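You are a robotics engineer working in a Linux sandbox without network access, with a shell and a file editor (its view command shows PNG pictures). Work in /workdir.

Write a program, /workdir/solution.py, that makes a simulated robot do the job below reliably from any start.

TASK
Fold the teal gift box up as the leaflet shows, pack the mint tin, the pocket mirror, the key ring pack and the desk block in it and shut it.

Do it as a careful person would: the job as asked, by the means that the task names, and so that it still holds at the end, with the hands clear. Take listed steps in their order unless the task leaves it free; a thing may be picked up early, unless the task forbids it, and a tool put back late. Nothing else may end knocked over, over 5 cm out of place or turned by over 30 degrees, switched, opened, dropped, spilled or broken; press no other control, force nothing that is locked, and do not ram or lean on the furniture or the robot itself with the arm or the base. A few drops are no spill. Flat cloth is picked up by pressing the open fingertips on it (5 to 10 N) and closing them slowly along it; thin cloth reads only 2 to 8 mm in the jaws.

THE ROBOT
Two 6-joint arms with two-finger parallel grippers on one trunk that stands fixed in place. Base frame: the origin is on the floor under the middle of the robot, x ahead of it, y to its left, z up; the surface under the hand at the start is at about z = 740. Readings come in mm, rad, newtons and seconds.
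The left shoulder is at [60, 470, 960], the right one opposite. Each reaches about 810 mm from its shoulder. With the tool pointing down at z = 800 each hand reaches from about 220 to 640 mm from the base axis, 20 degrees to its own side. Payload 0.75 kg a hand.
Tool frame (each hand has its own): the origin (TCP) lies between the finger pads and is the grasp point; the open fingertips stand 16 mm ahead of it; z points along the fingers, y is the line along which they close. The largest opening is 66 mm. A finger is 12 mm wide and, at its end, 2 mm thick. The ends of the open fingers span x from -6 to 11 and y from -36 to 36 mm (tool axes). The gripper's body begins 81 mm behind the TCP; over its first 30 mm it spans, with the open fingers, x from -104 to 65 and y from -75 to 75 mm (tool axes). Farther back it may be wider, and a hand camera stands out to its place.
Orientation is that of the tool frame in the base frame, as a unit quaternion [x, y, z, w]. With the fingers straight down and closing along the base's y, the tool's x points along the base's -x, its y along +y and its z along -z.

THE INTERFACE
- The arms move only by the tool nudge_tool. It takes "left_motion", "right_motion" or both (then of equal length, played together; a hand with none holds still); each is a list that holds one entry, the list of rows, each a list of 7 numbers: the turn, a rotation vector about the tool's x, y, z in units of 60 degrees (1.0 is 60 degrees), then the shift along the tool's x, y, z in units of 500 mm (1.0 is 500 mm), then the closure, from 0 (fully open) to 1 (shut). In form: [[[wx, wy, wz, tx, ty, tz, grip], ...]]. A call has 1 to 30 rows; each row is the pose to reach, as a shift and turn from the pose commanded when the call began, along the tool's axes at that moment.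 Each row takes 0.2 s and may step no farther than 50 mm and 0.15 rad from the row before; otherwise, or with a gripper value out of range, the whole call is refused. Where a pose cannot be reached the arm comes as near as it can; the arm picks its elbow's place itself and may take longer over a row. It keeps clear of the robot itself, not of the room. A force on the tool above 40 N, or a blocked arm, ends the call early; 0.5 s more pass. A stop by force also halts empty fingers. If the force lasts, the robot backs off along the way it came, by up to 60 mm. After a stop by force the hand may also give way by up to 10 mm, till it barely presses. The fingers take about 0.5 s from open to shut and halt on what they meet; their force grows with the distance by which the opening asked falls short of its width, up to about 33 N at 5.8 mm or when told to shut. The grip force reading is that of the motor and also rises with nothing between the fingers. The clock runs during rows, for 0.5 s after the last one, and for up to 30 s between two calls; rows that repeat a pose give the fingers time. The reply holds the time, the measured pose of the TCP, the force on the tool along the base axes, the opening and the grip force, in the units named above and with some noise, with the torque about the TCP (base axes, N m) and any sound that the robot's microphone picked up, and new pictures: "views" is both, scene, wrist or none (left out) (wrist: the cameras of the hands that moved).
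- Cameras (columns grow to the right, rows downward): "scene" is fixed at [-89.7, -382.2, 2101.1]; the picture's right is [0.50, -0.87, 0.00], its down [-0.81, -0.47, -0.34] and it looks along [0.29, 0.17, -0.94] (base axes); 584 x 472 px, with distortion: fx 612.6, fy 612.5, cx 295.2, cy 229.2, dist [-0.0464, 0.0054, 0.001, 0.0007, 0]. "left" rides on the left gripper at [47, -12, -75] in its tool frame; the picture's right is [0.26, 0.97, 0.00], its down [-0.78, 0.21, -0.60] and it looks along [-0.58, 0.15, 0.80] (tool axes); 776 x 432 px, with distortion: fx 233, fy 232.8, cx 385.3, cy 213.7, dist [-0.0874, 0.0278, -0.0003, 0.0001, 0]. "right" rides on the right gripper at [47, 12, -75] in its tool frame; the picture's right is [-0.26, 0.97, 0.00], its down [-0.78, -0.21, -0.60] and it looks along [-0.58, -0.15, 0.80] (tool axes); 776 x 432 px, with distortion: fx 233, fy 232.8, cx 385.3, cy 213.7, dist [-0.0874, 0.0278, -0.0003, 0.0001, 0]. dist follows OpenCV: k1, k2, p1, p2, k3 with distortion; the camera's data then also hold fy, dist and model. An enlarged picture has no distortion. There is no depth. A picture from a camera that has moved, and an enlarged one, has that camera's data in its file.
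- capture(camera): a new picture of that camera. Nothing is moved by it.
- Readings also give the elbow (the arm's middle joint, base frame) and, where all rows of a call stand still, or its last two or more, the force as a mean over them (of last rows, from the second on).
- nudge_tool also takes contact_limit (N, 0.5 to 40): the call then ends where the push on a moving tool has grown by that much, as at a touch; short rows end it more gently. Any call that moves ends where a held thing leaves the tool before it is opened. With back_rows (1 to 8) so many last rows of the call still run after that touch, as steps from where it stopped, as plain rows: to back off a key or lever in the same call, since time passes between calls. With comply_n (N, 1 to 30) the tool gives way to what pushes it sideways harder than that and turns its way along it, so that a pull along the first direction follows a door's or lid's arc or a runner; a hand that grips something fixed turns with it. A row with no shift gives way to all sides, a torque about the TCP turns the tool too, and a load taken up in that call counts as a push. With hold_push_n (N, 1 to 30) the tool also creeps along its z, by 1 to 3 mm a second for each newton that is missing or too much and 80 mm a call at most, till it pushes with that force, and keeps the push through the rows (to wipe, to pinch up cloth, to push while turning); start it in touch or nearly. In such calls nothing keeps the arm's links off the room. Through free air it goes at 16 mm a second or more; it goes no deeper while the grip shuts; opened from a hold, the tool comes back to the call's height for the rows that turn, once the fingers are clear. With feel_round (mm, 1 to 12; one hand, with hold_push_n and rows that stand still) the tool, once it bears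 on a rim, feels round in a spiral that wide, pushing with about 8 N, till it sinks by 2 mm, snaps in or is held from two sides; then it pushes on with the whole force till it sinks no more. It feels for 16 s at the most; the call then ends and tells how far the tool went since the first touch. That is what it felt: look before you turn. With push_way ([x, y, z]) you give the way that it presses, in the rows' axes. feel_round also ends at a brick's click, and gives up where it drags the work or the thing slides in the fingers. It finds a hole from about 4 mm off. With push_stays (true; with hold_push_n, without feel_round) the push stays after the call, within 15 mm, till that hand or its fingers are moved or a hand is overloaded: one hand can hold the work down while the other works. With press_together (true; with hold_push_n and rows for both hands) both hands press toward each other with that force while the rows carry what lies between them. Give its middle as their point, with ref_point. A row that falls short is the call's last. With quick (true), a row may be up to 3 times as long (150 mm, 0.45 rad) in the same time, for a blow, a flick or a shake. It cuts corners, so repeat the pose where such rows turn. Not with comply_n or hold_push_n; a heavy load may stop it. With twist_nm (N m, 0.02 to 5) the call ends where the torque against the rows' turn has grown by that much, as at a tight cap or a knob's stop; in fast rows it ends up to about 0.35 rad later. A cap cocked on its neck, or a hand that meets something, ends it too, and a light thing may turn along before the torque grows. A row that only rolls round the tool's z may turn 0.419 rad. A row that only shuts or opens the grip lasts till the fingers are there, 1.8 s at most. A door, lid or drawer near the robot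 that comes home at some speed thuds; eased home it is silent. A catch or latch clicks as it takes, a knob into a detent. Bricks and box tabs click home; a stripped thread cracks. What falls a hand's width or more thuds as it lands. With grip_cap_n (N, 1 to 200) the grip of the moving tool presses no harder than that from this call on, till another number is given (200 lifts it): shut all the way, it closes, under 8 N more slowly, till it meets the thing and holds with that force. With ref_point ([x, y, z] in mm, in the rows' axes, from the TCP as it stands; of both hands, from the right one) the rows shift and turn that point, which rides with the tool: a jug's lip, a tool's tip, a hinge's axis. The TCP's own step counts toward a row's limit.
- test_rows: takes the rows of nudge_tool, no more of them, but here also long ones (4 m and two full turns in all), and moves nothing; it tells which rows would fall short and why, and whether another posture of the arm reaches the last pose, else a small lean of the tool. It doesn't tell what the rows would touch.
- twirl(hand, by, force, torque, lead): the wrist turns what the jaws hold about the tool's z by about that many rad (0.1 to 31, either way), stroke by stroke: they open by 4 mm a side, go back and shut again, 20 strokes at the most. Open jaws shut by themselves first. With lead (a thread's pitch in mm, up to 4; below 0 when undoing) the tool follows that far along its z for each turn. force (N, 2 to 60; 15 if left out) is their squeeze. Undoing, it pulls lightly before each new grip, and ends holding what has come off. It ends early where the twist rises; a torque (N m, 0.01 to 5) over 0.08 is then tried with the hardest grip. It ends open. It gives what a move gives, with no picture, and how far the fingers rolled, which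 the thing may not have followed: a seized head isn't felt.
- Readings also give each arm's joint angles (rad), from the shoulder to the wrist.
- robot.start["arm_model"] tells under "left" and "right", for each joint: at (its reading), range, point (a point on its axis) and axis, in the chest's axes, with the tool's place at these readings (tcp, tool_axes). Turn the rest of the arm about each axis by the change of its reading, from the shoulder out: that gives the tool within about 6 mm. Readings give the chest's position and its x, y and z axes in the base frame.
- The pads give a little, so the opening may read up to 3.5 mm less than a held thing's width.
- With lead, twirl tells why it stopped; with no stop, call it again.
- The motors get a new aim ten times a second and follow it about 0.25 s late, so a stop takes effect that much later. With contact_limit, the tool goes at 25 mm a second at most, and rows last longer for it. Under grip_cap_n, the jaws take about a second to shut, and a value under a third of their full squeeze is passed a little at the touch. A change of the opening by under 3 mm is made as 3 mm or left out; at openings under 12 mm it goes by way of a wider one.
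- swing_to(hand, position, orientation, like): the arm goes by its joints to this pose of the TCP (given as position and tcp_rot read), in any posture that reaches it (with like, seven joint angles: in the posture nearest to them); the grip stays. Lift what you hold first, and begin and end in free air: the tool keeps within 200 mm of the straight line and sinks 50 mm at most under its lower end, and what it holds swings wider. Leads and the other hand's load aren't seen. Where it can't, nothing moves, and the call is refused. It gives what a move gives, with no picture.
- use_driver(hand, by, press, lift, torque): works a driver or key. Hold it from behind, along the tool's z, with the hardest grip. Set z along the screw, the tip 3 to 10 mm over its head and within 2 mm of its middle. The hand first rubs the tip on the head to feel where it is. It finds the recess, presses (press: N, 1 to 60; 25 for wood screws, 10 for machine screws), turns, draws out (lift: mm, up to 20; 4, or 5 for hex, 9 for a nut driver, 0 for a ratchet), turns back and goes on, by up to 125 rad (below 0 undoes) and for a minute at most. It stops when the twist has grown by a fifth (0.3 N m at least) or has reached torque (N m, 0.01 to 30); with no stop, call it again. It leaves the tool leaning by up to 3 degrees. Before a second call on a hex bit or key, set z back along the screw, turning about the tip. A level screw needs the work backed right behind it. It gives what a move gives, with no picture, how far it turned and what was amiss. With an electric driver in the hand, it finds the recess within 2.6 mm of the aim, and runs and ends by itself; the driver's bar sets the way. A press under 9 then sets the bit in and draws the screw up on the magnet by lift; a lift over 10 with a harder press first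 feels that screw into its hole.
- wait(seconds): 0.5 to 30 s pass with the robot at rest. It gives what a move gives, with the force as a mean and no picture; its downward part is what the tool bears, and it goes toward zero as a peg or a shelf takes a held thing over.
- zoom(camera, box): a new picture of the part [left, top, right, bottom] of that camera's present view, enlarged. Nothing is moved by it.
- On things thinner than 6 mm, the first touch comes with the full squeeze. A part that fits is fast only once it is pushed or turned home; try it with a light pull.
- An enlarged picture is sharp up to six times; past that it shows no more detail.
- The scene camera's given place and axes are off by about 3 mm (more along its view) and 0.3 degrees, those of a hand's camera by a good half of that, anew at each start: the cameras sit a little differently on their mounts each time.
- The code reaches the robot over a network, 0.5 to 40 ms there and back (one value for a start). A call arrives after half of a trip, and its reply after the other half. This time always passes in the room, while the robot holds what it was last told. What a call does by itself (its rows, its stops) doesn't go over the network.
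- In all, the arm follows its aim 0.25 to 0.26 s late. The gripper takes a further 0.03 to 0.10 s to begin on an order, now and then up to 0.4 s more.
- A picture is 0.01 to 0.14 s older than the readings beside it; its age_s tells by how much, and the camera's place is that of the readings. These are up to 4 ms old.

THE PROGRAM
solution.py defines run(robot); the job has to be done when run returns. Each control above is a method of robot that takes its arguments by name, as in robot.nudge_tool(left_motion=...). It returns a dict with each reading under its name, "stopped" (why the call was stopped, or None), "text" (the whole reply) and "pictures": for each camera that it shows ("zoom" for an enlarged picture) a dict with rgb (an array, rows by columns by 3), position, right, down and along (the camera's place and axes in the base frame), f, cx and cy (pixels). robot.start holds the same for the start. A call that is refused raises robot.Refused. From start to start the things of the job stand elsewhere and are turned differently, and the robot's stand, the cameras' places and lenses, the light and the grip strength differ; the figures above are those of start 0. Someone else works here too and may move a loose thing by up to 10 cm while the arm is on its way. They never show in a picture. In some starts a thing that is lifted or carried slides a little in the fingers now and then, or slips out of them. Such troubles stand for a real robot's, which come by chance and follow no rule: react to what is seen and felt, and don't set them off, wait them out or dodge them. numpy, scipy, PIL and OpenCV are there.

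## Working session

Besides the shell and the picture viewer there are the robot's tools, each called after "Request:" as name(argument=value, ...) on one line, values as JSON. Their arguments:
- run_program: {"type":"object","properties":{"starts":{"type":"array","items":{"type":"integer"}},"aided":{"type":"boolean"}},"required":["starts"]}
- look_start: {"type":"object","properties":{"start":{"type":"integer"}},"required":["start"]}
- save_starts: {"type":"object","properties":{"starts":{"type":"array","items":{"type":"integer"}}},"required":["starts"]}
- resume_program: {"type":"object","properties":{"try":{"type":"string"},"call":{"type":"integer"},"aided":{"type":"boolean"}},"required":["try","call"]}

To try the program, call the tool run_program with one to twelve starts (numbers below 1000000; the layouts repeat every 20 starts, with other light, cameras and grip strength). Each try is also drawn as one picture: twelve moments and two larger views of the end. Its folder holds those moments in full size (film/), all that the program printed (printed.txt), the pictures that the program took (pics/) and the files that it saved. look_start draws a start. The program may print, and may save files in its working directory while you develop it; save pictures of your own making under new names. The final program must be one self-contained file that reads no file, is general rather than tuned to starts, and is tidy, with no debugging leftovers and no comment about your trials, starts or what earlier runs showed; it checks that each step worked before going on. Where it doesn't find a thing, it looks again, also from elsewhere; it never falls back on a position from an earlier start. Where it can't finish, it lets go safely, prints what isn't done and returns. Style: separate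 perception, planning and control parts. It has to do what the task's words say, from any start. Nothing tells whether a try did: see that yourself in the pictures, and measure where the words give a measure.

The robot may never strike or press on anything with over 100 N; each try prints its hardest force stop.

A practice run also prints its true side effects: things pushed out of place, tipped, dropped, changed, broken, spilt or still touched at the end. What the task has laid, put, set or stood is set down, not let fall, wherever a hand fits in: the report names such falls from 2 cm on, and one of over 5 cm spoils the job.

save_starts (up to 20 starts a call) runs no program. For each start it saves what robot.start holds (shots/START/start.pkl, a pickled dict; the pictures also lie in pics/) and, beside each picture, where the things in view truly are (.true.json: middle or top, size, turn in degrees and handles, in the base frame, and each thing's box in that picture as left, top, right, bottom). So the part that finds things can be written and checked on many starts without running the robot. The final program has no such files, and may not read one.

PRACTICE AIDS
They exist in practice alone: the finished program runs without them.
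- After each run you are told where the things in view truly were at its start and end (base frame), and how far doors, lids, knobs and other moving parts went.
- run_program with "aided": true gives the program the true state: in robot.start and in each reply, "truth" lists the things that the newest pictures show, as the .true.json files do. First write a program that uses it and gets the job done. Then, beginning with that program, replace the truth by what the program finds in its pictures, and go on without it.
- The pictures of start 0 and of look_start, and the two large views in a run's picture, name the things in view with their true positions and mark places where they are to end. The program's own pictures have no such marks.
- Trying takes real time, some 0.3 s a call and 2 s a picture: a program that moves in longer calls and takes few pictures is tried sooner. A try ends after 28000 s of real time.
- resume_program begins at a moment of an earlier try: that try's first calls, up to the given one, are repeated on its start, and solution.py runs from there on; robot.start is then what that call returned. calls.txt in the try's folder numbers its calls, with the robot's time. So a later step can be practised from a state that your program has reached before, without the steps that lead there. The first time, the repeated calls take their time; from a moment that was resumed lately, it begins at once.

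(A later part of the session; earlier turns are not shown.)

```bash
cd /workdir; cat dev/s2.py; cat dev/o.sh; cat dev/b.sh; wc -l src/*.py dev/*.py
```

```text
def rep(self, tag):
    l, r = self.hands['left'], self.hands['right']
    log('  ', tag, 'R', r.tool[:3, 3] - r.aimed_tool[:3, 3], r.force, r.width, 'L', l.tool[:3, 3] - l.aimed_tool[:3, 3], l.force, l.width)
    self.dev_scene(); log('      c%d' % self.rig.robot.n, show(self.box))
def hold_front(box):
    point = box.point(15, -35, CARD + 2)
    toward = SHOULDERS['left'] - point
    return Press(point, tool_axes(box.direction(-Y), toward * [1, 1, 0], 23), 26)
class EarPush:
    RADIUS, HEIGHT, END = 44.0, 24.0, 155.0
    def __init__(self, box, name, sign):
        self.hinge, self.along = box.crease(name)
        self.inward = -box.crease(PANELS[name].parent)[1]
        behind = unit((self.along + self.inward) * [1, 1, 0])
        self.rotation = tool_axes(sign * behind, behind, 21)
        self.start = box.angles[name] - 30
    def step(self, angle, height=0.0, force=0.0, rows=1):
        point = self.hinge + self.RADIUS * (cos(angle) * self.along + sin(angle) * self.inward)
        point[2] = TABLE + self.HEIGHT + height
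        return fingertip(point, self.rotation, 0, force * (cos(angle) * self.inward - sin(angle) * self.along), rows=rows)
    def push(self):
        return [self.step(self.start, rows=3)] + [self.step(angle, force=np.interp(angle, [80, self.END], [0, 3]), rows=2) for angle in np.linspace(self.start, self.END, 7)[1:]]
    def leave(self):
        return [self.step(angle, rows=2) for angle in (130, 105, 80)] + [self.step(75, 70)]
def st_bears(self):
    rig = self.rig
    hold = hold_front(self.box)
    rig.travel('right', EarPush(self.box, 'right back ear', 1).step(45, 70).tool, 0, height=90)
    rig.travel('left', hold.above().tool, 0)
    rig.move(left=hold.take())
    for name in ('right back ear', 'left back ear'):
        sign = self.choose('right', (1, -1), lambda sign: EarPush(self.box, name, sign).push())
        plan = EarPush(self.box, name, sign)
        rig.travel('right', plan.step(plan.start, 70).tool, 0, height=90)
        self.look('right')
        plan = EarPush(self.box, name, sign)
        rig.move(right=plan.push()); rig.trim('right'); rig.wait(5)
        rig.move(right=plan.leave())
def st_lift(self):
    rig = self.rig
    sign = self.choose('right', (1, -1), lambda sign: Lid(self.box, 1).lift(Carry(self.box, 'lid flap', self.box.frame, sign).grasp, (0, 20, 45)))
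    flap = Carry(self.box, 'lid flap', self.box.frame, sign)
    rig.travel('right', flap.over(flap.grasp), 34, height=90)
    self.look('right')
    flap = Carry(self.box, 'lid flap', self.box.frame, sign)
    rig.move(right=flap.take(), grip_cap_n=20)
    lid = Lid(self.box, 1)
    held = inv(self.box.panel_frames()['lid flap']) @ flap.grasp
    def at(total): return Step(self.box.panel_frames(**{'back wall': .44 * total, 'lid': .56 * total, 'lid flap': np.interp(total, [0, 30], [self.box.angles['lid flap']] * 2)})['lid flap'] @ held, rows=2)
    lid.lift = lambda g, totals: [at(t) for t in totals]
    rig.move(right=lid.lift(flap.grasp, (3, 8, 15, 22, 30, 37, 45, 52)))
    rig.wait(5)
    rep(self, 'lifted')
    back = lid.lift(flap.grasp, (45, 37, 30, 24))
    rig.move(right=back + [Step(back[-1].tool, 40, rows=3), Step(flap.over(back[-1].tool))])


class Lid2:
    def __init__(self, box, sign, along, walls, leans):
        self.box, self.sign, self.along, self.leans = box, sign, along, np.transpose(leans)
        self.back = box.direction(Y)
        self.first = box.angles['back wall'] + box.angles['lid']
        self.walls = np.transpose([(self.first, box.angles['back wall'])] + walls)
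    def at(self, total, off=0.0, force=None, rows=1, along=None):
        wall, lean, panel, along = np.interp(total, *self.walls), np.interp(total, *self.leans), PANELS['lid'], along or self.along
        frame = self.box.panel_frames(**{'back wall': wall, 'lid': total - wall})['lid']
        edge = apply(frame, panel.crease + panel.width * Y - CARD / 2 * UP)
        slope = max(total, 111 - lean)
        normal = cos(slope) * UP - sin(slope) * self.back
        point = edge - (panel.width - along) * (cos(slope) * self.back + sin(slope) * UP) - (off + 2) * normal
        if force is None: force = np.interp(total, [self.first, 150], [0, 300 / along])
        return fingertip(point, tool_axes(self.sign * self.back, self.back, lean), 0, force * normal, rows=rows)
    def sweep(self, start, end, off=0):
        return [self.at(total, off) for total in np.linspace(start, end, math.ceil(abs(end - start) / 4) + 1)[1:]]
def first_lid(box, sign): return Lid2(box, sign, 160, [(115, 64)], [(40, 45), (100, 33)])
def second_lid(box, sign): return Lid2(box, sign, 120, [(115, 78), (132, 91), (180, 91)], [(45, 58), (115, 36), (150, 30), (180, 20)])
def st_pre(self):
    rig = self.rig
    self.dev_scene(); log(show(self.box))
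    sign = self.choose('right', (1, -1), lambda sign: [first_lid(self.box, sign).at(t) for t in range(15, 116, 15)])
    lid = first_lid(self.box, sign); first = lid.first
    rig.travel('right', shifted(lid.at(first, 45).tool, 70 * UP), 0, height=150)
    rig.move(right=[Step(shifted(lid.at(first).tool, 40 * lid.back)), lid.at(first, 8, rows=2)])
    rig.move(right=lid.sweep(first, 115)); rig.wait(6); rep(self, 'sweep')
    rig.move(right=lid.sweep(115, 48, 3)[1::2] + [lid.at(48, 30)])
    rep(self, 'back')
    rig.move(left=hold_front(self.box).leave())
def st_shut(self):
    rig = self.rig
    sign = self.choose('left', (1, -1), lambda sign: [FrontWall(self.box, sign).stop(0)])
    sign_l = sign
    def stop(d, away=0): return FrontWall(self.box, sign).step((4 + away + d * sin(38), 40 + d * cos(38)), 38, 0)
    rig.travel('left', stop(60, 8).tool, 0)
    rig.move(left=[stop(0, 8)] * 2); rig.trim('left'); rig.move(left=[stop(0)] * 2)
    sign = self.choose('right', (1, -1), lambda sign: [second_lid(self.box, sign).at(t) for t in range(50, 181, 15)])
    lid = second_lid(self.box, sign); first = lid.first
    rig.move(right=[lid.at(first, 25, 0, along=160), lid.at(first, 15, 0)])
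    rig.move(right=lid.sweep(first, 163)); self.dev_scene()
    def at(y, z): return FrontWall(self.box, sign_l).step((-101.5 - y, z), 42, 0, rows=3)
    rig.move(left=[at(-115, 42), at(-112, 75), at(-96, 75), at(-88, 74), at(-88, 74)]); rep(self, 'tuck')
    rig.move(right=[lid.at(168, rows=3), lid.at(172, rows=3)], left=[at(-90, 67), at(-92, 62)]); rep(self, 'in')
    rig.move(left=[at(-115, 70), at(-115, 42), at(-105, 40)])
    rig.move(right=lid.sweep(172, 178)); rep(self, 'down')
    for f in (10, 30):
        rig.move(right=[lid.at(180, 0, f, rows=4)] * 2); rep(self, 'press %d' % f)
    rig.wait(5)
    rig.move(right=[lid.at(180, 3, 0, rows=4), lid.at(180, 20, 0, rows=4)]); rep(self, 'off')
FLAP = 92; LAG = 0

def st_wings(j):
    j.fold_flap(['left lid wing'], 88, along=20)
    j.carry(405, -140, 180)
    j.fold_flap(['right lid wing'], 88, along=-28)
def st_flap(j):
    j.carry(405, -140, 180)
    j.fold_flap(['lid flap'], 81, along=-12)
    j.carry(365, -140, 180, 'right side')
STAGES = [('farwing', None), ('wings', st_wings), ('flap', st_flap), ('bears', st_bears), ('lift', st_lift), ('pre', st_pre), ('shut', st_shut)]
#!/bin/bash
cd /workdir; n=$(ls runs | tail -1 | cut -c1-3); for d in runs/${n}_*; do echo $d; cut -c1-${1:-200} $d/out.txt; done; date +%T
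#!/bin/bash
cd /workdir; cat src/*.py dev/vis1.py dev/harness.py "$@" > solution.py
    94 src/10_geometry.py
    94 src/20_box.py
   364 src/40_planning.py
   285 src/50_control.py
   208 src/60_job.py
    22 dev/dry.py
    13 dev/e1.py
    19 dev/e10.py
    21 dev/e11.py
    31 dev/e12.py
    34 dev/e13.py
    34 dev/e14.py
    11 dev/e15.py
    17 dev/e2.py
    16 dev/e3.py
    11 dev/e4.py
    30 dev/e5.py
    17 dev/e6.py
    33 dev/e7.py
    23 dev/e8.py
    21 dev/e9.py
   116 dev/harness.py
     7 dev/ik.py
   123 dev/lib0.py
    70 dev/lib1.py
    70 dev/lib2.py
    13 dev/mont.py
    12 dev/s1.py
   118 dev/s2.py
    13 dev/t1.py
    30 dev/t2.py
    12 dev/t3.py
    20 dev/t4.py
    13 dev/top.py
    66 dev/vis0.py
    66 dev/vis1.py
  2147 total
```

Request:
resume_program(try="045_start10", call=440, aided=true)

```text
start 10: the program ran to its end; ended at 1221 s after 178 calls; force stops 2, the hardest at 52 N; side effects: none; picture: runs/056_start10/film.png
truly, at the start (base frame, mm): teal gift box middle [406.0, -191.0, 741.0], turned 162.0 degrees; mint tin middle [429.0, 176.0, 752.0], turned -10.0 degrees; teal gift box inside top [405.0, -192.0, 743.0], turned 162.0 degrees; pocket mirror middle [531.0, 258.0, 752.0], turned 7.0 degrees; key ring pack middle [451.0, 276.0, 752.0], turned -16.0 degrees; desk block middle [507.0, 157.0, 752.0], turned -17.0 degrees; teal gift box right side middle [290.0, -153.0, 741.0], turned to 0.0 degrees (shut 90.0, open 0.0); teal gift box right front ear middle [329.0, -32.0, 741.0], turned to -0.0 degrees (shut 90.0, open 0.0); teal gift box front wall middle [445.0, -70.0, 741.0], turned to -0.0 degrees (shut 90.0, open 0.0); teal gift box wall top middle [454.0, -43.0, 741.0], turned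 to -0.0 degrees (shut 90.0, open 0.0); order tray middle [480.0, 217.0, 744.0], turned -13.0 degrees; teal gift box inner wall middle [462.0, -17.0, 741.0], turned to 0.0 degrees (shut 90.0, open 0.0); teal gift box right back ear middle [251.0, -273.0, 741.0], turned to 0.0 degrees (shut 90.0, open 0.0); teal gift box back wall middle [366.0, -311.0, 741.0], turned to -0.0 degrees (shut 90.0, open 0.0); white printed t-shirt middle [536.0, 465.0, 764.0], its own corners (two of the hem, then the upper outer ends) [[529.0, 495.0, 741.0], [517.0, 473.0, 741.0], [560.0, 416.0, 741.0], [456.0, 481.0, 747.0]], the middle of its top edge [597.0, 466.0, 750.0], 23% lying open; teal gift box left side middle [521.0, -228.0, 741.0], turned to 0.0 degrees (shut 90.0, open 0.0)
truly, at the end (base frame, mm): teal gift box middle [363.0, -143.0, 741.0], turned -180.0 degrees; mint tin middle [429.0, 176.0, 752.0], turned -10.0 degrees; teal gift box inside top [363.0, -144.0, 743.0], turned -180.0 degrees; pocket mirror middle [531.0, 258.0, 752.0], turned 7.0 degrees; key ring pack middle [451.0, 276.0, 752.0], turned -16.0 degrees; desk block middle [507.0, 157.0, 752.0], turned -17.0 degrees; teal gift box wall top middle [363.0, -44.0, 792.0], turned to 83.9 degrees (shut 90.0, open 0.0); teal gift box front wall middle [362.0, -41.0, 767.0], turned to 89.5 degrees (shut 90.0, open 0.0); teal gift box inner wall middle [363.0, -48.0, 768.0], turned to 95.2 degrees (shut 90.0, open 0.0); teal gift box lid flap middle [363.0, -52.0, 764.0], turned to 86.6 degrees (shut 90.0, open 0.0); teal gift box lid middle [363.0, -149.0, 788.0], turned to 93.4 degrees (shut 90.0, open 0.0); teal gift box left front ear middle [430.0, -44.0, 767.0], turned to 89.6 degrees (shut 90.0, open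 0.0); teal gift box right front ear middle [295.0, -45.0, 767.0], turned to 89.6 degrees (shut 90.0, open 0.0); teal gift box left lid wing middle [454.0, -146.0, 768.0], turned to 93.8 degrees (shut 90.0, open 0.0); teal gift box right lid wing middle [271.0, -147.0, 768.0], turned to 90.2 degrees (shut 90.0, open 0.0); teal gift box right side middle [267.0, -143.0, 767.0], turned to 89.8 degrees (shut 90.0, open 0.0)
truly, parts that move: teal gift box right side turns from 90 (shut) to 0 (open) degrees: 0 at the start, 0 to 153.8 on the way, 89.8 at the end; teal gift box right front ear turns from 90 (shut) to 0 (open) degrees: -0 at the start, -58.2 to 139.3 on the way, 89.6 at the end; teal gift box front wall turns from 90 (shut) to 0 (open) degrees: -0 at the start, -0.1 to 92 on the way, 89.5 at the end; teal gift box wall top turns from 90 (shut) to 0 (open) degrees: -0 at the start, -0.2 to 86.1 on the way, 83.9 at the end; teal gift box inner wall turns from 90 (shut) to 0 (open) degrees: 0 at the start, 0 to 122.5 on the way, 95.2 at the end; teal gift box right back ear turns from 90 (shut) to 0 (open) degrees: 0 at the start, -58.1 to 172 on the way, 100.4 at the end; teal gift box back wall turns from 90 (shut) to 0 (open) degrees: -0 at the start, -0.3 to 1.5 on the way, 0 at the end; teal gift box left side turns from 90 (shut) to 0 (open) degrees: 0 at the start, 0 to 154.5 on the way, 89 at the end
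```

```bash
cd /workdir; dev/o.sh | sed 's/fw=[0-9]* wt=[0-9]* iw=[0-9]*//; s/rfe=90 lfe=90//'; grep -n -i "heard" runs/056_start10/calls.txt | tail; ls runs/056_start10
```

```text
runs/056_start10
resumed /workdir/runs/045_start10/ck_farwing.pkl
t812 c442 box [ 331.6 -136.2] 179.2  rs=89 ls=89  rbe=75 lbe=73 llw=79
  TEXT 445 ["right hand out of reach, approached as far as the arm can: row 17 (row 17: the arm can't take that pose from this posture; short by 5.0 mm and 0.035 rad)"]
  stopped out of reach
t823 c450 box [ 320.7 -135.4] 176.7  rs=89 ls=89  rbe=75 lbe=73 llw=79
  over left lid wing from 79.0 to 159.60629921259843 w 16.405011038851278 15.6 15.9 0.1 F [ 5.1 -1.9 14.6] [ 0.5 -2.1  1.1]
    c456 [158.6] [321.0, -136.0, 742.0] 177.0
  TEXT 457 ['stopped in row 6 (right hand): the force on the tool passed its limit at 52 N (the readings are from after the stop); the commanded pose is now the measured one']
  stopped stopped in row 6 (right hand): the force on the tool passed its limit at 52 N (the readings are from after the stop); the commanded pose is now the measured one
t855 c462 box [ 310.  -135.4] 176.7  rs=89 ls=89  rbe=75 lbe=73 llw=94
t869 c468 box [ 404.5 -139.9] 179.9  rs=89 ls=89  rbe=75 lbe=73 llw=94
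  pry right lid wing from -0.2 span 46.4 w [46.5, 45.9, 43.5, 31.5] 31.5 S 0.0 F [-6.6 -0.5 14.6]
    c477 [11.5] [404.0, -140.0, 742.0] 180.0
t896 c480 box [ 403.6 -140. ] 179.8  rs=89 ls=89  rbe=75 lbe=73 rlw=12 llw=94
  pry right lid wing from 11.5 span 45.5 w [45.3, 39.0, 39.0] 39.0 S 19.5 F [-9.2 -1.5 17.7]
    c487 [61.0] [404.0, -140.0, 742.0] 180.0
  TEXT 488 ['stopped in row 7 (right hand): the held thing left the tool; the commanded pose is now the measured one']
t918 c491 box [ 407.5 -138.7] 180.4  rs=89 ls=89  rbe=75 lbe=73 rlw=34 llw=94
  pinch right lid wing from 33.7 w 2.1 2.4 2.4 F [-1.1  1.2  5.9] [5.6 2.5 1.2]
    c497 [132.6] [411.0, -134.0, 742.0] -180.0
t942 c500 box [ 410.4 -134.2] 180.8  rs=89 ls=89  rbe=75 lbe=73 rlw=78 llw=94
  over right lid wing from 78.3 to 159.60629921259843 w 16.405011038851278 15.6 15.6 0.1 F [-9.9 -3.6 25.2] [-1.8 -1.7  0.7]
    c506 [158.1] [409.0, -134.0, 742.0] -179.0
t969 c509 box [ 414.4 -132. ] 180.9  rs=89 ls=89  rbe=75 lbe=73 rlw=90 llw=94
box [ 414.4 -132. ] 180.9  rs=89 ls=89  rbe=75 lbe=73 rlw=90 llw=94
CKPT wings call 510 t 968.6 wall 367
t983 c516 box [ 404.8 -141.2] 179.9  rs=89 ls=89  rbe=75 lbe=73 rlw=90 llw=94
  pry lid flap from 0.2 span 46.0 w [45.3, 44.7, 39.0, 38.1] 37.8 S 16.2 F [-5.2 -4.  18.1]
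    c526 [49.8] [405.0, -141.0, 742.0] 180.0
t1016 c529 box [ 404.5 -135.8] 179.8  lf=25 rs=89 ls=89  rbe=75 lbe=73 rlw=90 llw=94
  TEXT 533 ['stopped in row 8 (right hand): the force on the tool passed its limit at 40 N (the readings are from after the stop); the commanded pose is now the measured one']
  stopped stopped in row 8 (right hand): the force on the tool passed its limit at 40 N (the readings are from after the stop); the commanded pose is now the measured one
t1028 c538 box [ 424.1 -124.1] 178.5  lf=49 rs=89 ls=89  rbe=75 lbe=73 rlw=90 llw=94
  pinch lid flap from 49.0 w 1.8 2.1 2.1 F [-0.6 -2.   7.1] [1.5 0.9 0.9]
    c544 [132.8] [430.0, -126.0, 742.0] 179.0
t1052 c547 box [ 426.1 -125.2] 178.8  lf=78 rs=89 ls=89  rbe=74 lbe=72 rlw=90 llw=94
  over lid flap from 78.4 to 148.58267716535434 w 22.86184470347128 21.3 21.3 0.1 F [-5.3 -6.3 23.4] [-3.7 -5.1  0.3]
    c553 [144.3] [427.0, -127.0, 742.0] 179.0
t1079 c556 box [ 428.1 -119.8] 178.6  lf=82 rs=89 ls=89  rbe=74 lbe=72 rlw=90 llw=94
box [ 363.9 -139.9] 180.0  lf=82 rs=89 ls=89  rbe=74 lbe=72 rlw=90 llw=94
CKPT flap call 561 t 1091.1 wall 644
t1114 c567 box [ 363.9 -140.1] 180.0  lf=82 rs=89 ls=89  rbe=74 lbe=72 rlw=90 llw=94
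t1131 c573 box [ 364.1 -140.2] 180.0  lf=82 rs=89 ls=89  rbe=100 lbe=72 rlw=90 llw=94
box [ 364.1 -140.2] 180.0  lf=82 rs=89 ls=89  rbe=100 lbe=96 rlw=90 llw=94
CKPT bears call 578 t 1143.2 wall 751
t1147 c580 box [ 364.1 -140.1] 180.0  lf=82 rs=89 ls=89  rbe=100 lbe=96 rlw=90 llw=94
   lifted R [-2.7 -1.9 -1.9] [-4.3 -3.7  0.2] 2.1 L [-1.3  1.8 -1. ] [-0.4  1.5 24.3] 0.0
      c584 box [ 364.2 -140.2] 180.1  bw=25 l=24 lf=83 rs=89 ls=89  rbe=100 lbe=96 rlw=90 llw=94
box [ 364.6 -140.4] 180.3  bw=5 l=6 lf=82 rs=89 ls=89  rbe=100 lbe=96 rlw=90 llw=94
CKPT lift call 586 t 1162.9 wall 808
box [ 364.6 -140.4] 180.3  bw=5 l=6 lf=82 rs=89 ls=89  rbe=100 lbe=96 rlw=90 llw=94
   sweep R [ 0.7  0.2 -2.7] [-2.1 -2.7  0.4] 0.0 L [-1.2  1.7 -1. ] [-1.1  2.1 23.9] 0.0
      c592 box [ 364.7 -140.3] 180.4  bw=82 l=28 lf=82 rs=89 ls=89  rbe=100 lbe=96 rlw=90 llw=94
   back R [ 0.7 -1.1 -1.8] [-2.5  1.7  0.7] 0.0 L [-1.2  1.6 -1. ] [-0.5  1.9 24.4] 0.0
      c594 box [ 364.6 -140.3] 180.3  bw=32 l=12 lf=82 rs=89 ls=89  rbe=100 lbe=96 rlw=90 llw=94
box [ 364.6 -140.7] 180.3  bw=32 l=12 lf=82 rs=89 ls=89  rbe=100 lbe=96 rlw=90 llw=94
CKPT pre call 596 t 1185.3 wall 871
   tuck R [ 0.7 -1.8 -2.9] [-1.6 -2.7  2. ] 0.0 L [ 2.8  3.9 -0.5] [-2.6  6.3  1. ] 0.0
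      c605 box [ 365.6 -139.7] 180.3  bw=91 l=72 lf=98 rs=89 ls=89  rbe=100 lbe=96 rlw=90 llw=94
   in R [ 0.3 -2.2 -2.9] [-2.4 -3.9  1.2] 0.0 L [ 0.7  1.  -0. ] [ 0.8 -1.8  2.6] 0.0
      c607 box [ 365.6 -140.7] 180.3  bw=89 l=81 lf=96 rs=89 ls=89  rbe=100 lbe=96 rlw=90 llw=94
   down R [ 0.1 -1.6 -0.8] [-2.5 -2.2  1.7] 0.0 L [1.3 2.  0.2] [-3.2  3.4  1.8] 0.0
      c610 box [ 365.6 -140.7] 180.3  bw=90 l=87 lf=93 rs=89 ls=89  rbe=100 lbe=96 rlw=90 llw=94
   press 10 R [-2.2 -3.7 -6.6] [2.  0.7 5.6] 0.0 L [1.3 1.6 0.3] [-2.1  3.4  0.9] 0.0
      c612 box [ 363.6 -142.5] 180.4  bw=88 l=91 lf=89 rs=90 ls=89  rbe=100 lbe=96 rlw=90 llw=94
   press 30 R [-0.  -3.  -6.8] [ 5.2  2.8 16.7] 0.0 L [1.6 1.2 0.3] [-1.4  2.   2. ] 0.0
      c614 box [ 363.6 -142.5] 180.4  bw=89 l=93 lf=87 rs=90 ls=89  rbe=100 lbe=96 rlw=90 llw=94
   off R [-0.5 -0.9  0.7] [ 0.   0.  -2.6] 0.0 L [1.7 0.5 0.3] [-1.7  0.5  1.2] 0.0
      c617 box [ 363.1 -142.7] 180.3  bw=88 l=93 lf=87 rs=90 ls=89  rbe=100 lbe=96 rlw=90 llw=94
box [ 363.1 -142.7] 180.3  bw=88 l=93 lf=87 rs=90 ls=89  rbe=100 lbe=96 rlw=90 llw=94
CKPT shut call 618 t 1221.2 wall 956
end wall 956
15:32:42
calls.txt
ck_bears.pkl
ck_flap.pkl
ck_lift.pkl
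ck_pre.pkl
ck_shut.pkl
ck_wings.pkl
film
film.png
look_0442.pkl
look_0450.pkl
look_0462.pkl
look_0468.pkl
look_0480.pkl
look_0491.pkl
look_0500.pkl
look_0509.pkl
look_0516.pkl
look_0529.pkl
look_0538.pkl
look_0547.pkl
look_0556.pkl
look_0567.pkl
look_0573.pkl
look_0580.pkl
out.txt
pics
printed.txt
solution.py
```

View /workdir/runs/056_start10/film.png

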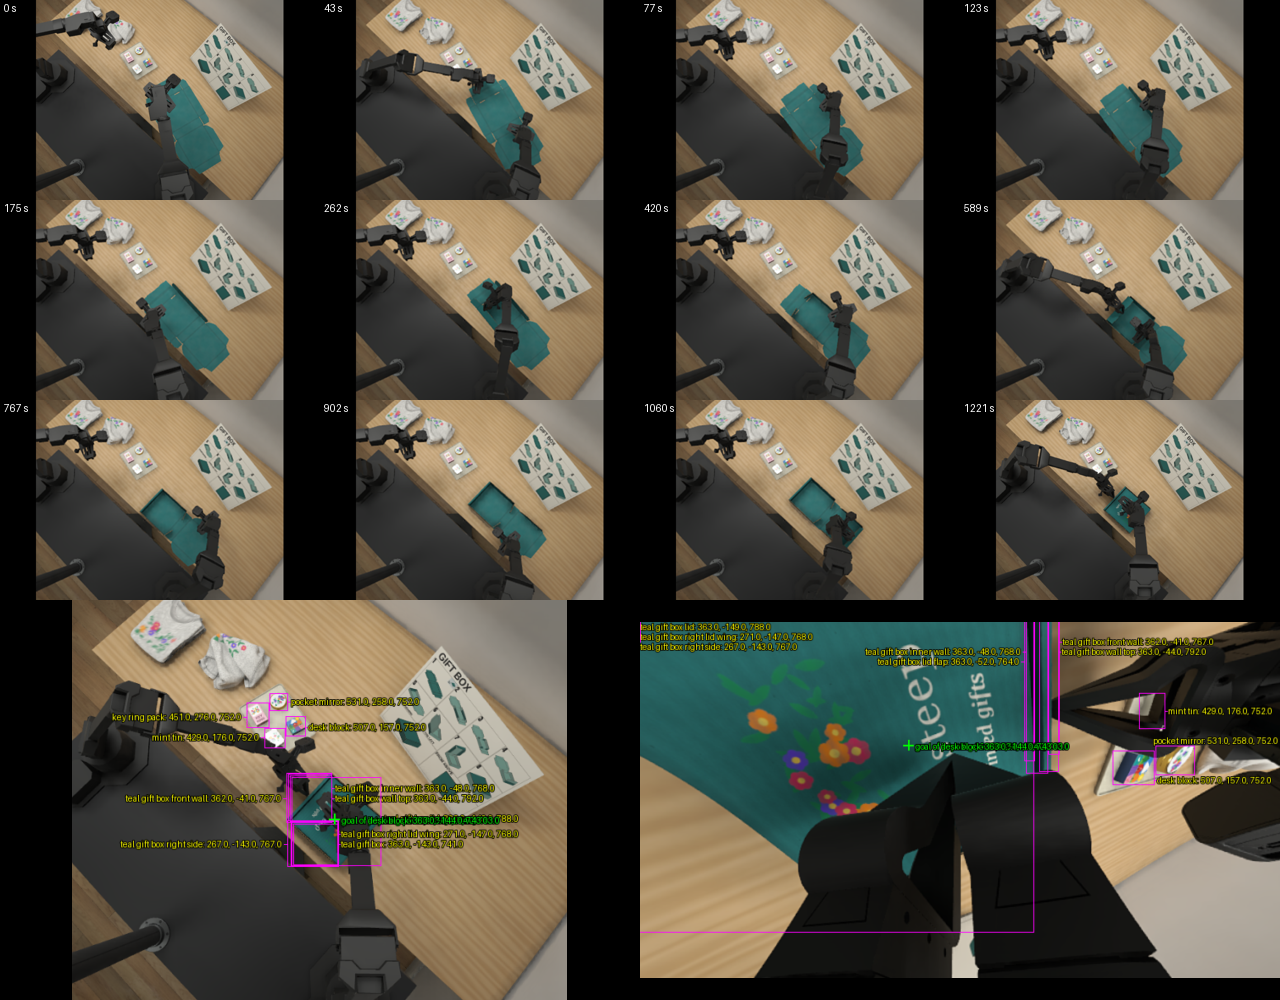

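```bash
cd /workdir; cat dev/harness.py; tail -12 runs/056_start10/calls.txt | cut -c1-220; cat src/10_geometry.py src/20_box.py
```

```text
# ---------------------------------------------------------------- dev harness
import glob, os, pickle, time, traceback
np.set_printoptions(precision=1, suppress=True, linewidth=170)
_LOG = open('out.txt', 'w')
def log(*a): print(*a, file=_LOG, flush=True)
class Proxy:
    def __init__(s, robot): s.r = robot; s.start = robot.start; s.n = 0; s.t = robot.start['time_s']; s.truth = robot.start.get('truth'); s.Refused = getattr(robot, 'Refused', Exception); s.npic = 0
    def __getattr__(s, name):
        def call(**k):
            r = getattr(s.r, name)(**k); s.n += 1; s.t = r.get('time_s', s.t); s.npic += len(r.get('pictures') or {})
            if r.get('pictures'): s.truth = r.get('truth')
            t = [l for l in r.get('text', '').splitlines() if not l.startswith(('left_', 'right_', 'time_s', 'chest')) and len(l) > 3 and 'joints allow' not in l and 'stops so far' not in l and 'picture' not in l and '.png' not in l]
            if t and not r.get('pictures'): log('  TEXT', s.n, t)
            return r
        return call
def tname(t): return t['name'].replace('teal gift box', '').strip()
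def truth_box(box, truth):
    T = {tname(t): t for t in truth or []}
    for n in PANELS:
        if n in T: box.angles[n] = T[n]['now']
    if '' in T and box.frame is None: box.frame = table_pose(*T['']['centre'][:2], T['']['yaw'])
    if 'lid' in T and 'back wall' not in T:
        d = apply(inv(box.frame), T['lid']['pivot']) - PANELS['back wall'].crease
        a = math.degrees(math.asin(np.clip(d[2] / 51.7, -1, 1))); box.angles['back wall'] = a if a < 55 else math.degrees(math.acos(np.clip(d[1] / 51.7, -1, 1)))
    x0 = np.r_[box.frame[:2, 3], heading(box.frame[:3, 0])]
    def res(x):
        b = Box(table_pose(*x), box.angles); F = b.panel_frames(); r = list((x - x0) * .001)
        if '' in T: r += list(x[:2] - T['']['centre'][:2]) + [wrap(x[2] - T['']['yaw'])]
        for n, p in PANELS.items():
            if n in T and p.parent:
                c, o = b.crease(n); ax = F[p.parent][:3, :3] @ np.cross(p.outward, UP); d = np.array(T[n]['pivot']) - c
                d -= ax * (d @ ax) * (0 if n.endswith(('wall', 'top', 'flap')) or n == 'lid' else 1)
                if p.parent == 'base' or all(a in T or abs(box.angles[a]) < .5 for a in anc(n)): r += list(d[:2])
        return r
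    box.frame = table_pose(*least_squares(res, x0, loss='soft_l1').x)
def anc(n):
    p = PANELS[n].parent
    return [] if p in (None, 'base') else [p] + anc(p)
def show(box): return 'box %s %.1f ' % (box.frame[:2, 3], heading(box.frame[:3, 0]) % 360) + ' '.join('%s=%.0f' % (''.join(w[0] for w in k.split()), v) for k, v in box.angles.items() if abs(v) > .6)
def dev_scene(self, half=300):
    if 'DRY' in globals(): return
    pic = self.scene; c = self.box.point(0, 60, 30); u = lens(pic, apply(inv(campose(pic)), [c]))[0]; h, w = pic['rgb'].shape[:2]
    hw = min(half * pic['f'] / norm(c - pic['position']), w / 2); hh = hw * h / w
    x = min(max(u[0], hw), w - hw); y = min(max(u[1], hh), h - hh)
    self.rig.enlarged('scene', [x - hw, y - hh, x + hw, y + hh]); truth_box(self.box, self.rig.robot.truth)
def dev_look(self, side):
    if 'DRY' in globals(): return
    R = self.rig.robot; pic = self.rig.picture(side); tw = R.truth; truth_box(self.box, tw)
    h = self.hands[side]
    pickle.dump(dict(pic=pic, eye=h.tool @ inv(h.reading) @ campose(pic) @ h.mount, frame=self.box.frame, angles=self.box.angles, tool=h.tool, side=side), open('look_%04d.pkl' % R.n, 'wb'))
    log('t%.0f c%d' % (R.t, R.n), show(self.box))
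def dev_angle(self, names, side='right'):
    if 'DRY' in globals(): return
    self.rig.picture(side); T = {tname(t): t for t in self.rig.robot.truth or []}
    log('    c%d' % self.rig.robot.n, [T[n]['now'] if n in T else None for n in names], T.get('', {}).get('centre'), T.get('', {}).get('yaw'))
Job.look = dev_look; Job.dev_angle = dev_angle; Job.dev_scene = dev_scene
def dev_calibrate(self):
    B = self.box.frame; O = []; c = B[:3, 3]
    for h in ('right', 'left'):
        a = self.hands[h]; s = 1 if h == 'right' else -1
        self.park('left' if h == 'right' else 'right')
        yy = min(c[1], -60) if h == 'right' else max(c[1] + 110, -20)
        V = [(330, yy, 150, 0, 0, 0), (300, yy - s * 120, 130, 0, 0, s * 60), (400, yy - s * 40, 120, 30, s * 90, s * 90), (320, yy - s * 110, 220, 15, s * 180, s * 20), (390, yy + s * 10, 100, 25, s * 60, s * 10), (300, yy, 110, 25, s * 90, s * 50)]
        for i, (x, y, z, t, az, yaw) in enumerate(V):
            try: self.rig.travel(h, pose([x, y, TABLE + z], tool_axes(turn(UP, yaw) @ Y, -(turn(UP, az) @ X), t)), 66, height=0)
            except Stopped as e: log(e); continue
            if 'DRY' in globals(): continue
            pic = self.rig.picture(h); Mt = inv(a.reading) @ campose(pic); q = a.joints
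            Xc, n, e = fit_flat(pic, inv(a.tool @ Mt) @ B)
            if n < 40: log('bad view', h, i); continue
            O.append((h, q, Mt, Xc, np.linalg.cholesky(inv(fit_flat.info[3] + np.diag([.5**2] * 3 + [.002**2] * 3))).T))
            def res(x, raw=False):
                Bx = B @ twist(np.r_[x[24:26], 0, 0, 0, x[26]]); R = []
                for hh, q, Mt, Xc, Wt in O:
                    k = 0 if hh == 'right' else 12
                    E = inv(self.hands[hh].chain.forward(q + x[k:k + 6]) @ Mt @ twist(x[k + 6:k + 12])) @ Bx @ inv(Xc); c = np.array([0, 0, 100.])
                    e = np.r_[apply(E, c) - c, to_rotvec(E[:3, :3])]; R.append(e if raw else Wt @ e)
                return np.array(R) if raw else np.r_[np.ravel(R), x / sig]
            sig = np.r_[np.tile([.04] * 6 + [1.5] * 3 + [.004] * 3, 2), .3, .3, .002]
            if i in (0, len(V) - 1):
                x = least_squares(res, np.zeros(27), x_scale=sig).x
                for hh, k in (('right', 0), ('left', 12)): self.hands[hh].offsets = x[k:k + 6]; self.hands[hh].mount = twist(x[k + 6:k + 12])
    if O: log('cal', np.degrees(x[:6]), x[6:9], np.degrees(x[12:18]), x[18:21], res(x, True)[:, :3].std(0))
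def ckpt(job, name):
    R = job.rig.robot
    if 'DRY' in globals(): return
    d = {k: v for k, v in vars(job).items() if k not in ('rig', 'hands', 'box', 'sight', 'front')}
    H = {s: ({k: v for k, v in vars(h).items() if k != 'chain'}, vars(h.chain)) for s, h in job.hands.items()}
    pickle.dump(dict(job=d, hands=H, box=vars(job.box), t=R.t, n=R.n), open(f'ck_{name}.pkl', 'wb')); log('CKPT', name, 'call', R.n, 't', R.t, 'wall %.0f' % (time.time() - T0))
def load(job, d, R):
    vars(job).update(d['job']); job.rig = Rig.__new__(Rig); job.rig.robot = R; job.rig.hands = job.hands = {}
    for s, (v, c) in d['hands'].items():
        h = job.hands[s] = Hand.__new__(Hand); h.relief = np.zeros(6); h.squeeze = 0; vars(h).update(v); h.chain = Chain.__new__(Chain); vars(h.chain).update(c)
    job.box = Box(None); vars(job.box).update(d['box']); R.n = d['n']
def begin(robot):
    R = Proxy(robot)
    if robot.start['time_s'] == 0:
        job = Job(R); job.scene = robot.start['pictures']['scene']; job.box = Box(None); truth_box(job.box, R.truth); return job, None
    for f in ([DRY] if 'DRY' in globals() else sorted(glob.glob('/workdir/runs/*/ck_*.pkl'))[::-1]):
        d = pickle.load(open(f, 'rb'))
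        if 'hands' in d and ('DRY' in globals() or abs(d['t'] - R.t) < 2.5 and all(np.allclose(d['hands'][s][0]['reading'][:3, 3], robot.start[s + '_position'], atol=.6) for s in ('left', 'right'))):
            job = Job.__new__(Job); load(job, d, R); log('resumed', f); return job, os.path.basename(f)[3:-4]
    raise RuntimeError('no checkpoint')
def run(robot):
    global T0
    T0 = time.time(); job, done = begin(robot); names = [n for n, _ in STAGES]
    try:
        for n, f in STAGES[names.index(done) + 1 if done in names else 0:]:
            f(job)
            if n != 'cal': job.dev_scene(); log(show(job.box))
            ckpt(job, n)
    except Exception:
        log(traceback.format_exc()[-900:])
        if 'DRY' in globals(): raise
    log('end wall %.0f' % (time.time() - T0))
607 1205.2 s zoom
608 1207.8 s nudge_tool
609 1208.7 s nudge_tool
610 1208.8 s zoom
611 1211.0 s nudge_tool
612 1211.0 s zoom
613 1213.4 s nudge_tool
614 1213.4 s zoom
615 1219.0 s wait
616 1221.2 s nudge_tool
617 1221.2 s zoom
618 1221.4 s zoom
"""Fold the teal gift box, pack the four items in it and shut it.

Lengths are in mm, forces in N, angles in degrees (joint angles in rad).
Parts: geometry, the box model, perception, planning, control and the job.
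"""
import math
import re
from collections import namedtuple

import cv2
import numpy as np
from scipy.optimize import least_squares
from scipy.spatial.transform import Rotation

# ============================================================================
# Geometry
# ============================================================================

TABLE = 740.0
X, Y, UP = np.eye(3)
inv = np.linalg.inv
norm = np.linalg.norm


def sin(degrees):
    return math.sin(math.radians(degrees))


def cos(degrees):
    return math.cos(math.radians(degrees))


def wrap(degrees):
    return (degrees + 180) % 360 - 180


def unit(vector):
    return np.asarray(vector, float) / norm(vector)


def heading(vector):
    return math.degrees(math.atan2(vector[1], vector[0]))


def from_rotvec(vector):
    return cv2.Rodrigues(np.asarray(vector, float))[0]


def to_rotvec(rotation):
    return Rotation.from_matrix(rotation).as_rotvec()


def turn(axis, degrees):
    return from_rotvec(unit(axis) * math.radians(degrees))


def pose(position, rotation):
    result = np.eye(4)
    result[:3, :3], result[:3, 3] = rotation, position
    return result


def table_pose(x, y, yaw):
    return pose([x, y, TABLE], turn(UP, yaw))


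def about(point, rotation):
    """The motion that applies a rotation about a point."""
    return pose(point - rotation @ point, rotation)


def twist(vector):
    return pose(vector[:3], from_rotvec(vector[3:]))


def shifted(frame, offset):
    return pose(frame[:3, 3] + offset, frame[:3, :3])


def apply(frame, points):
    return np.asarray(points, float) @ frame[:3, :3].T + frame[:3, 3]


def blend(start, end, share):
    swing = to_rotvec(start[:3, :3].T @ end[:3, :3])
    return pose(start[:3, 3] + (end[:3, 3] - start[:3, 3]) * share,
                start[:3, :3] @ from_rotvec(swing * share))


def gap(start, end):
    """Distance (mm) and turn (rad) between two poses."""
    return (norm(end[:3, 3] - start[:3, 3]),
            norm(to_rotvec(start[:3, :3].T @ end[:3, :3])))


# ============================================================================
# The box model
#
# Box frame: the origin is on the table under the middle of the base, +y runs
# toward the lid and +x toward the right side. Outlines are those of the flat
# blank, counter-clockwise from the crease; a fold angle is 0 when flat.
# ============================================================================

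CARD = 3.0
Panel = namedtuple('Panel', 'parent crease outward width outline')


def make_panel(parent, outline):
    """A panel whose crease runs from the outline's last point to its first."""
    outline = np.array([[x, y, 0.0] for x, y in outline])
    crease = (outline[0] + outline[-1]) / 2 + UP * CARD / 2
    outward = unit(np.cross(UP, outline[0] - outline[-1]))
    width = ((outline - crease) @ outward).max()
    return Panel(parent, crease, outward, width, outline)


def make_panels():
    def mirrored(outline):
        return [(-x, y) for x, y in outline[::-1]]

    def symmetric(half):
        return half + mirrored(half)

    panels = {'base': make_panel(None, symmetric([(96.5, -101.5), (96.5, 101.5)]))}
    for name, parent, half in (
            ('front wall', 'base', [(-97.8, -101.5), (-97.8, -151.6)]),
            ('wall top', 'front wall', [(-93.8, -151.6), (-93.8, -158)]),
            ('inner wall', 'wall top', [(-93.8, -158), (-90.7, -205.6)]),
            ('back wall', 'base', [(97.8, 101.5), (97.8, 153.2)]),
            ('lid', 'back wall', [(91.6, 153.2), (91.6, 346)]),
            ('lid flap', 'lid', [(87, 346), (75.6, 388)])):
        panels[name] = make_panel(parent, symmetric(half))
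    for name, parent, outline in (
            ('side', 'base', [(96.5, -98), (146.2, -98), (146.2, 98), (96.5, 98)]),
            ('front ear', 'side', [(99.2, -98), (99.2, -157.2), (134, -157.2),
                                   (144, -136.8), (144, -98)]),
            ('back ear', 'side', [(144, 98), (144, 136.8), (134, 156.4),
                                  (99.2, 156.4), (99.2, 98)]),
            ('lid wing', 'lid', [(91.6, 159), (105, 165), (118, 178), (134, 204.8),
                                 (134, 322.8), (91.6, 339)])):
        for hand, points in (('right ', outline), ('left ', mirrored(outline))):
            panels[hand + name] = make_panel(
                hand + parent if parent == 'side' else parent, points)
    return panels


PANELS = make_panels()


class Box:
    """Where the box stands and how far each crease is folded."""

    def __init__(self, frame, angles=None):
        self.frame = frame
        self.angles = dict(angles or {name: 0.0 for name in PANELS})

    def point(self, x, y, z=CARD):
        return apply(self.frame, [x, y, z])

    def direction(self, vector):
        return self.frame[:3, :3] @ vector

    def panel_frames(self, **folds):
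        """For each panel, the motion that takes it from the flat blank to the world."""
        angles = {**self.angles, **folds}
        frames = {'base': self.frame}
        for name, panel in PANELS.items():
            if panel.parent:
                fold = turn(np.cross(panel.outward, UP), angles[name])
                frames[name] = frames[panel.parent] @ about(panel.crease, fold)
        return frames

    def crease(self, name):
        """Middle of a crease and the way that its panel points when unfolded."""
        panel = PANELS[name]
        parent = self.panel_frames()[panel.parent]
        return apply(parent, panel.crease), parent[:3, :3] @ panel.outward


def springback(angle):
    """The angle at which a crease stays after it was held at the given one."""
    return max(0.0, 0.635 * (angle - 10))


def overfold(angle):
    """The angle at which a crease has to be held so as to stay at the given one."""
    return angle / 0.635 + 10
```

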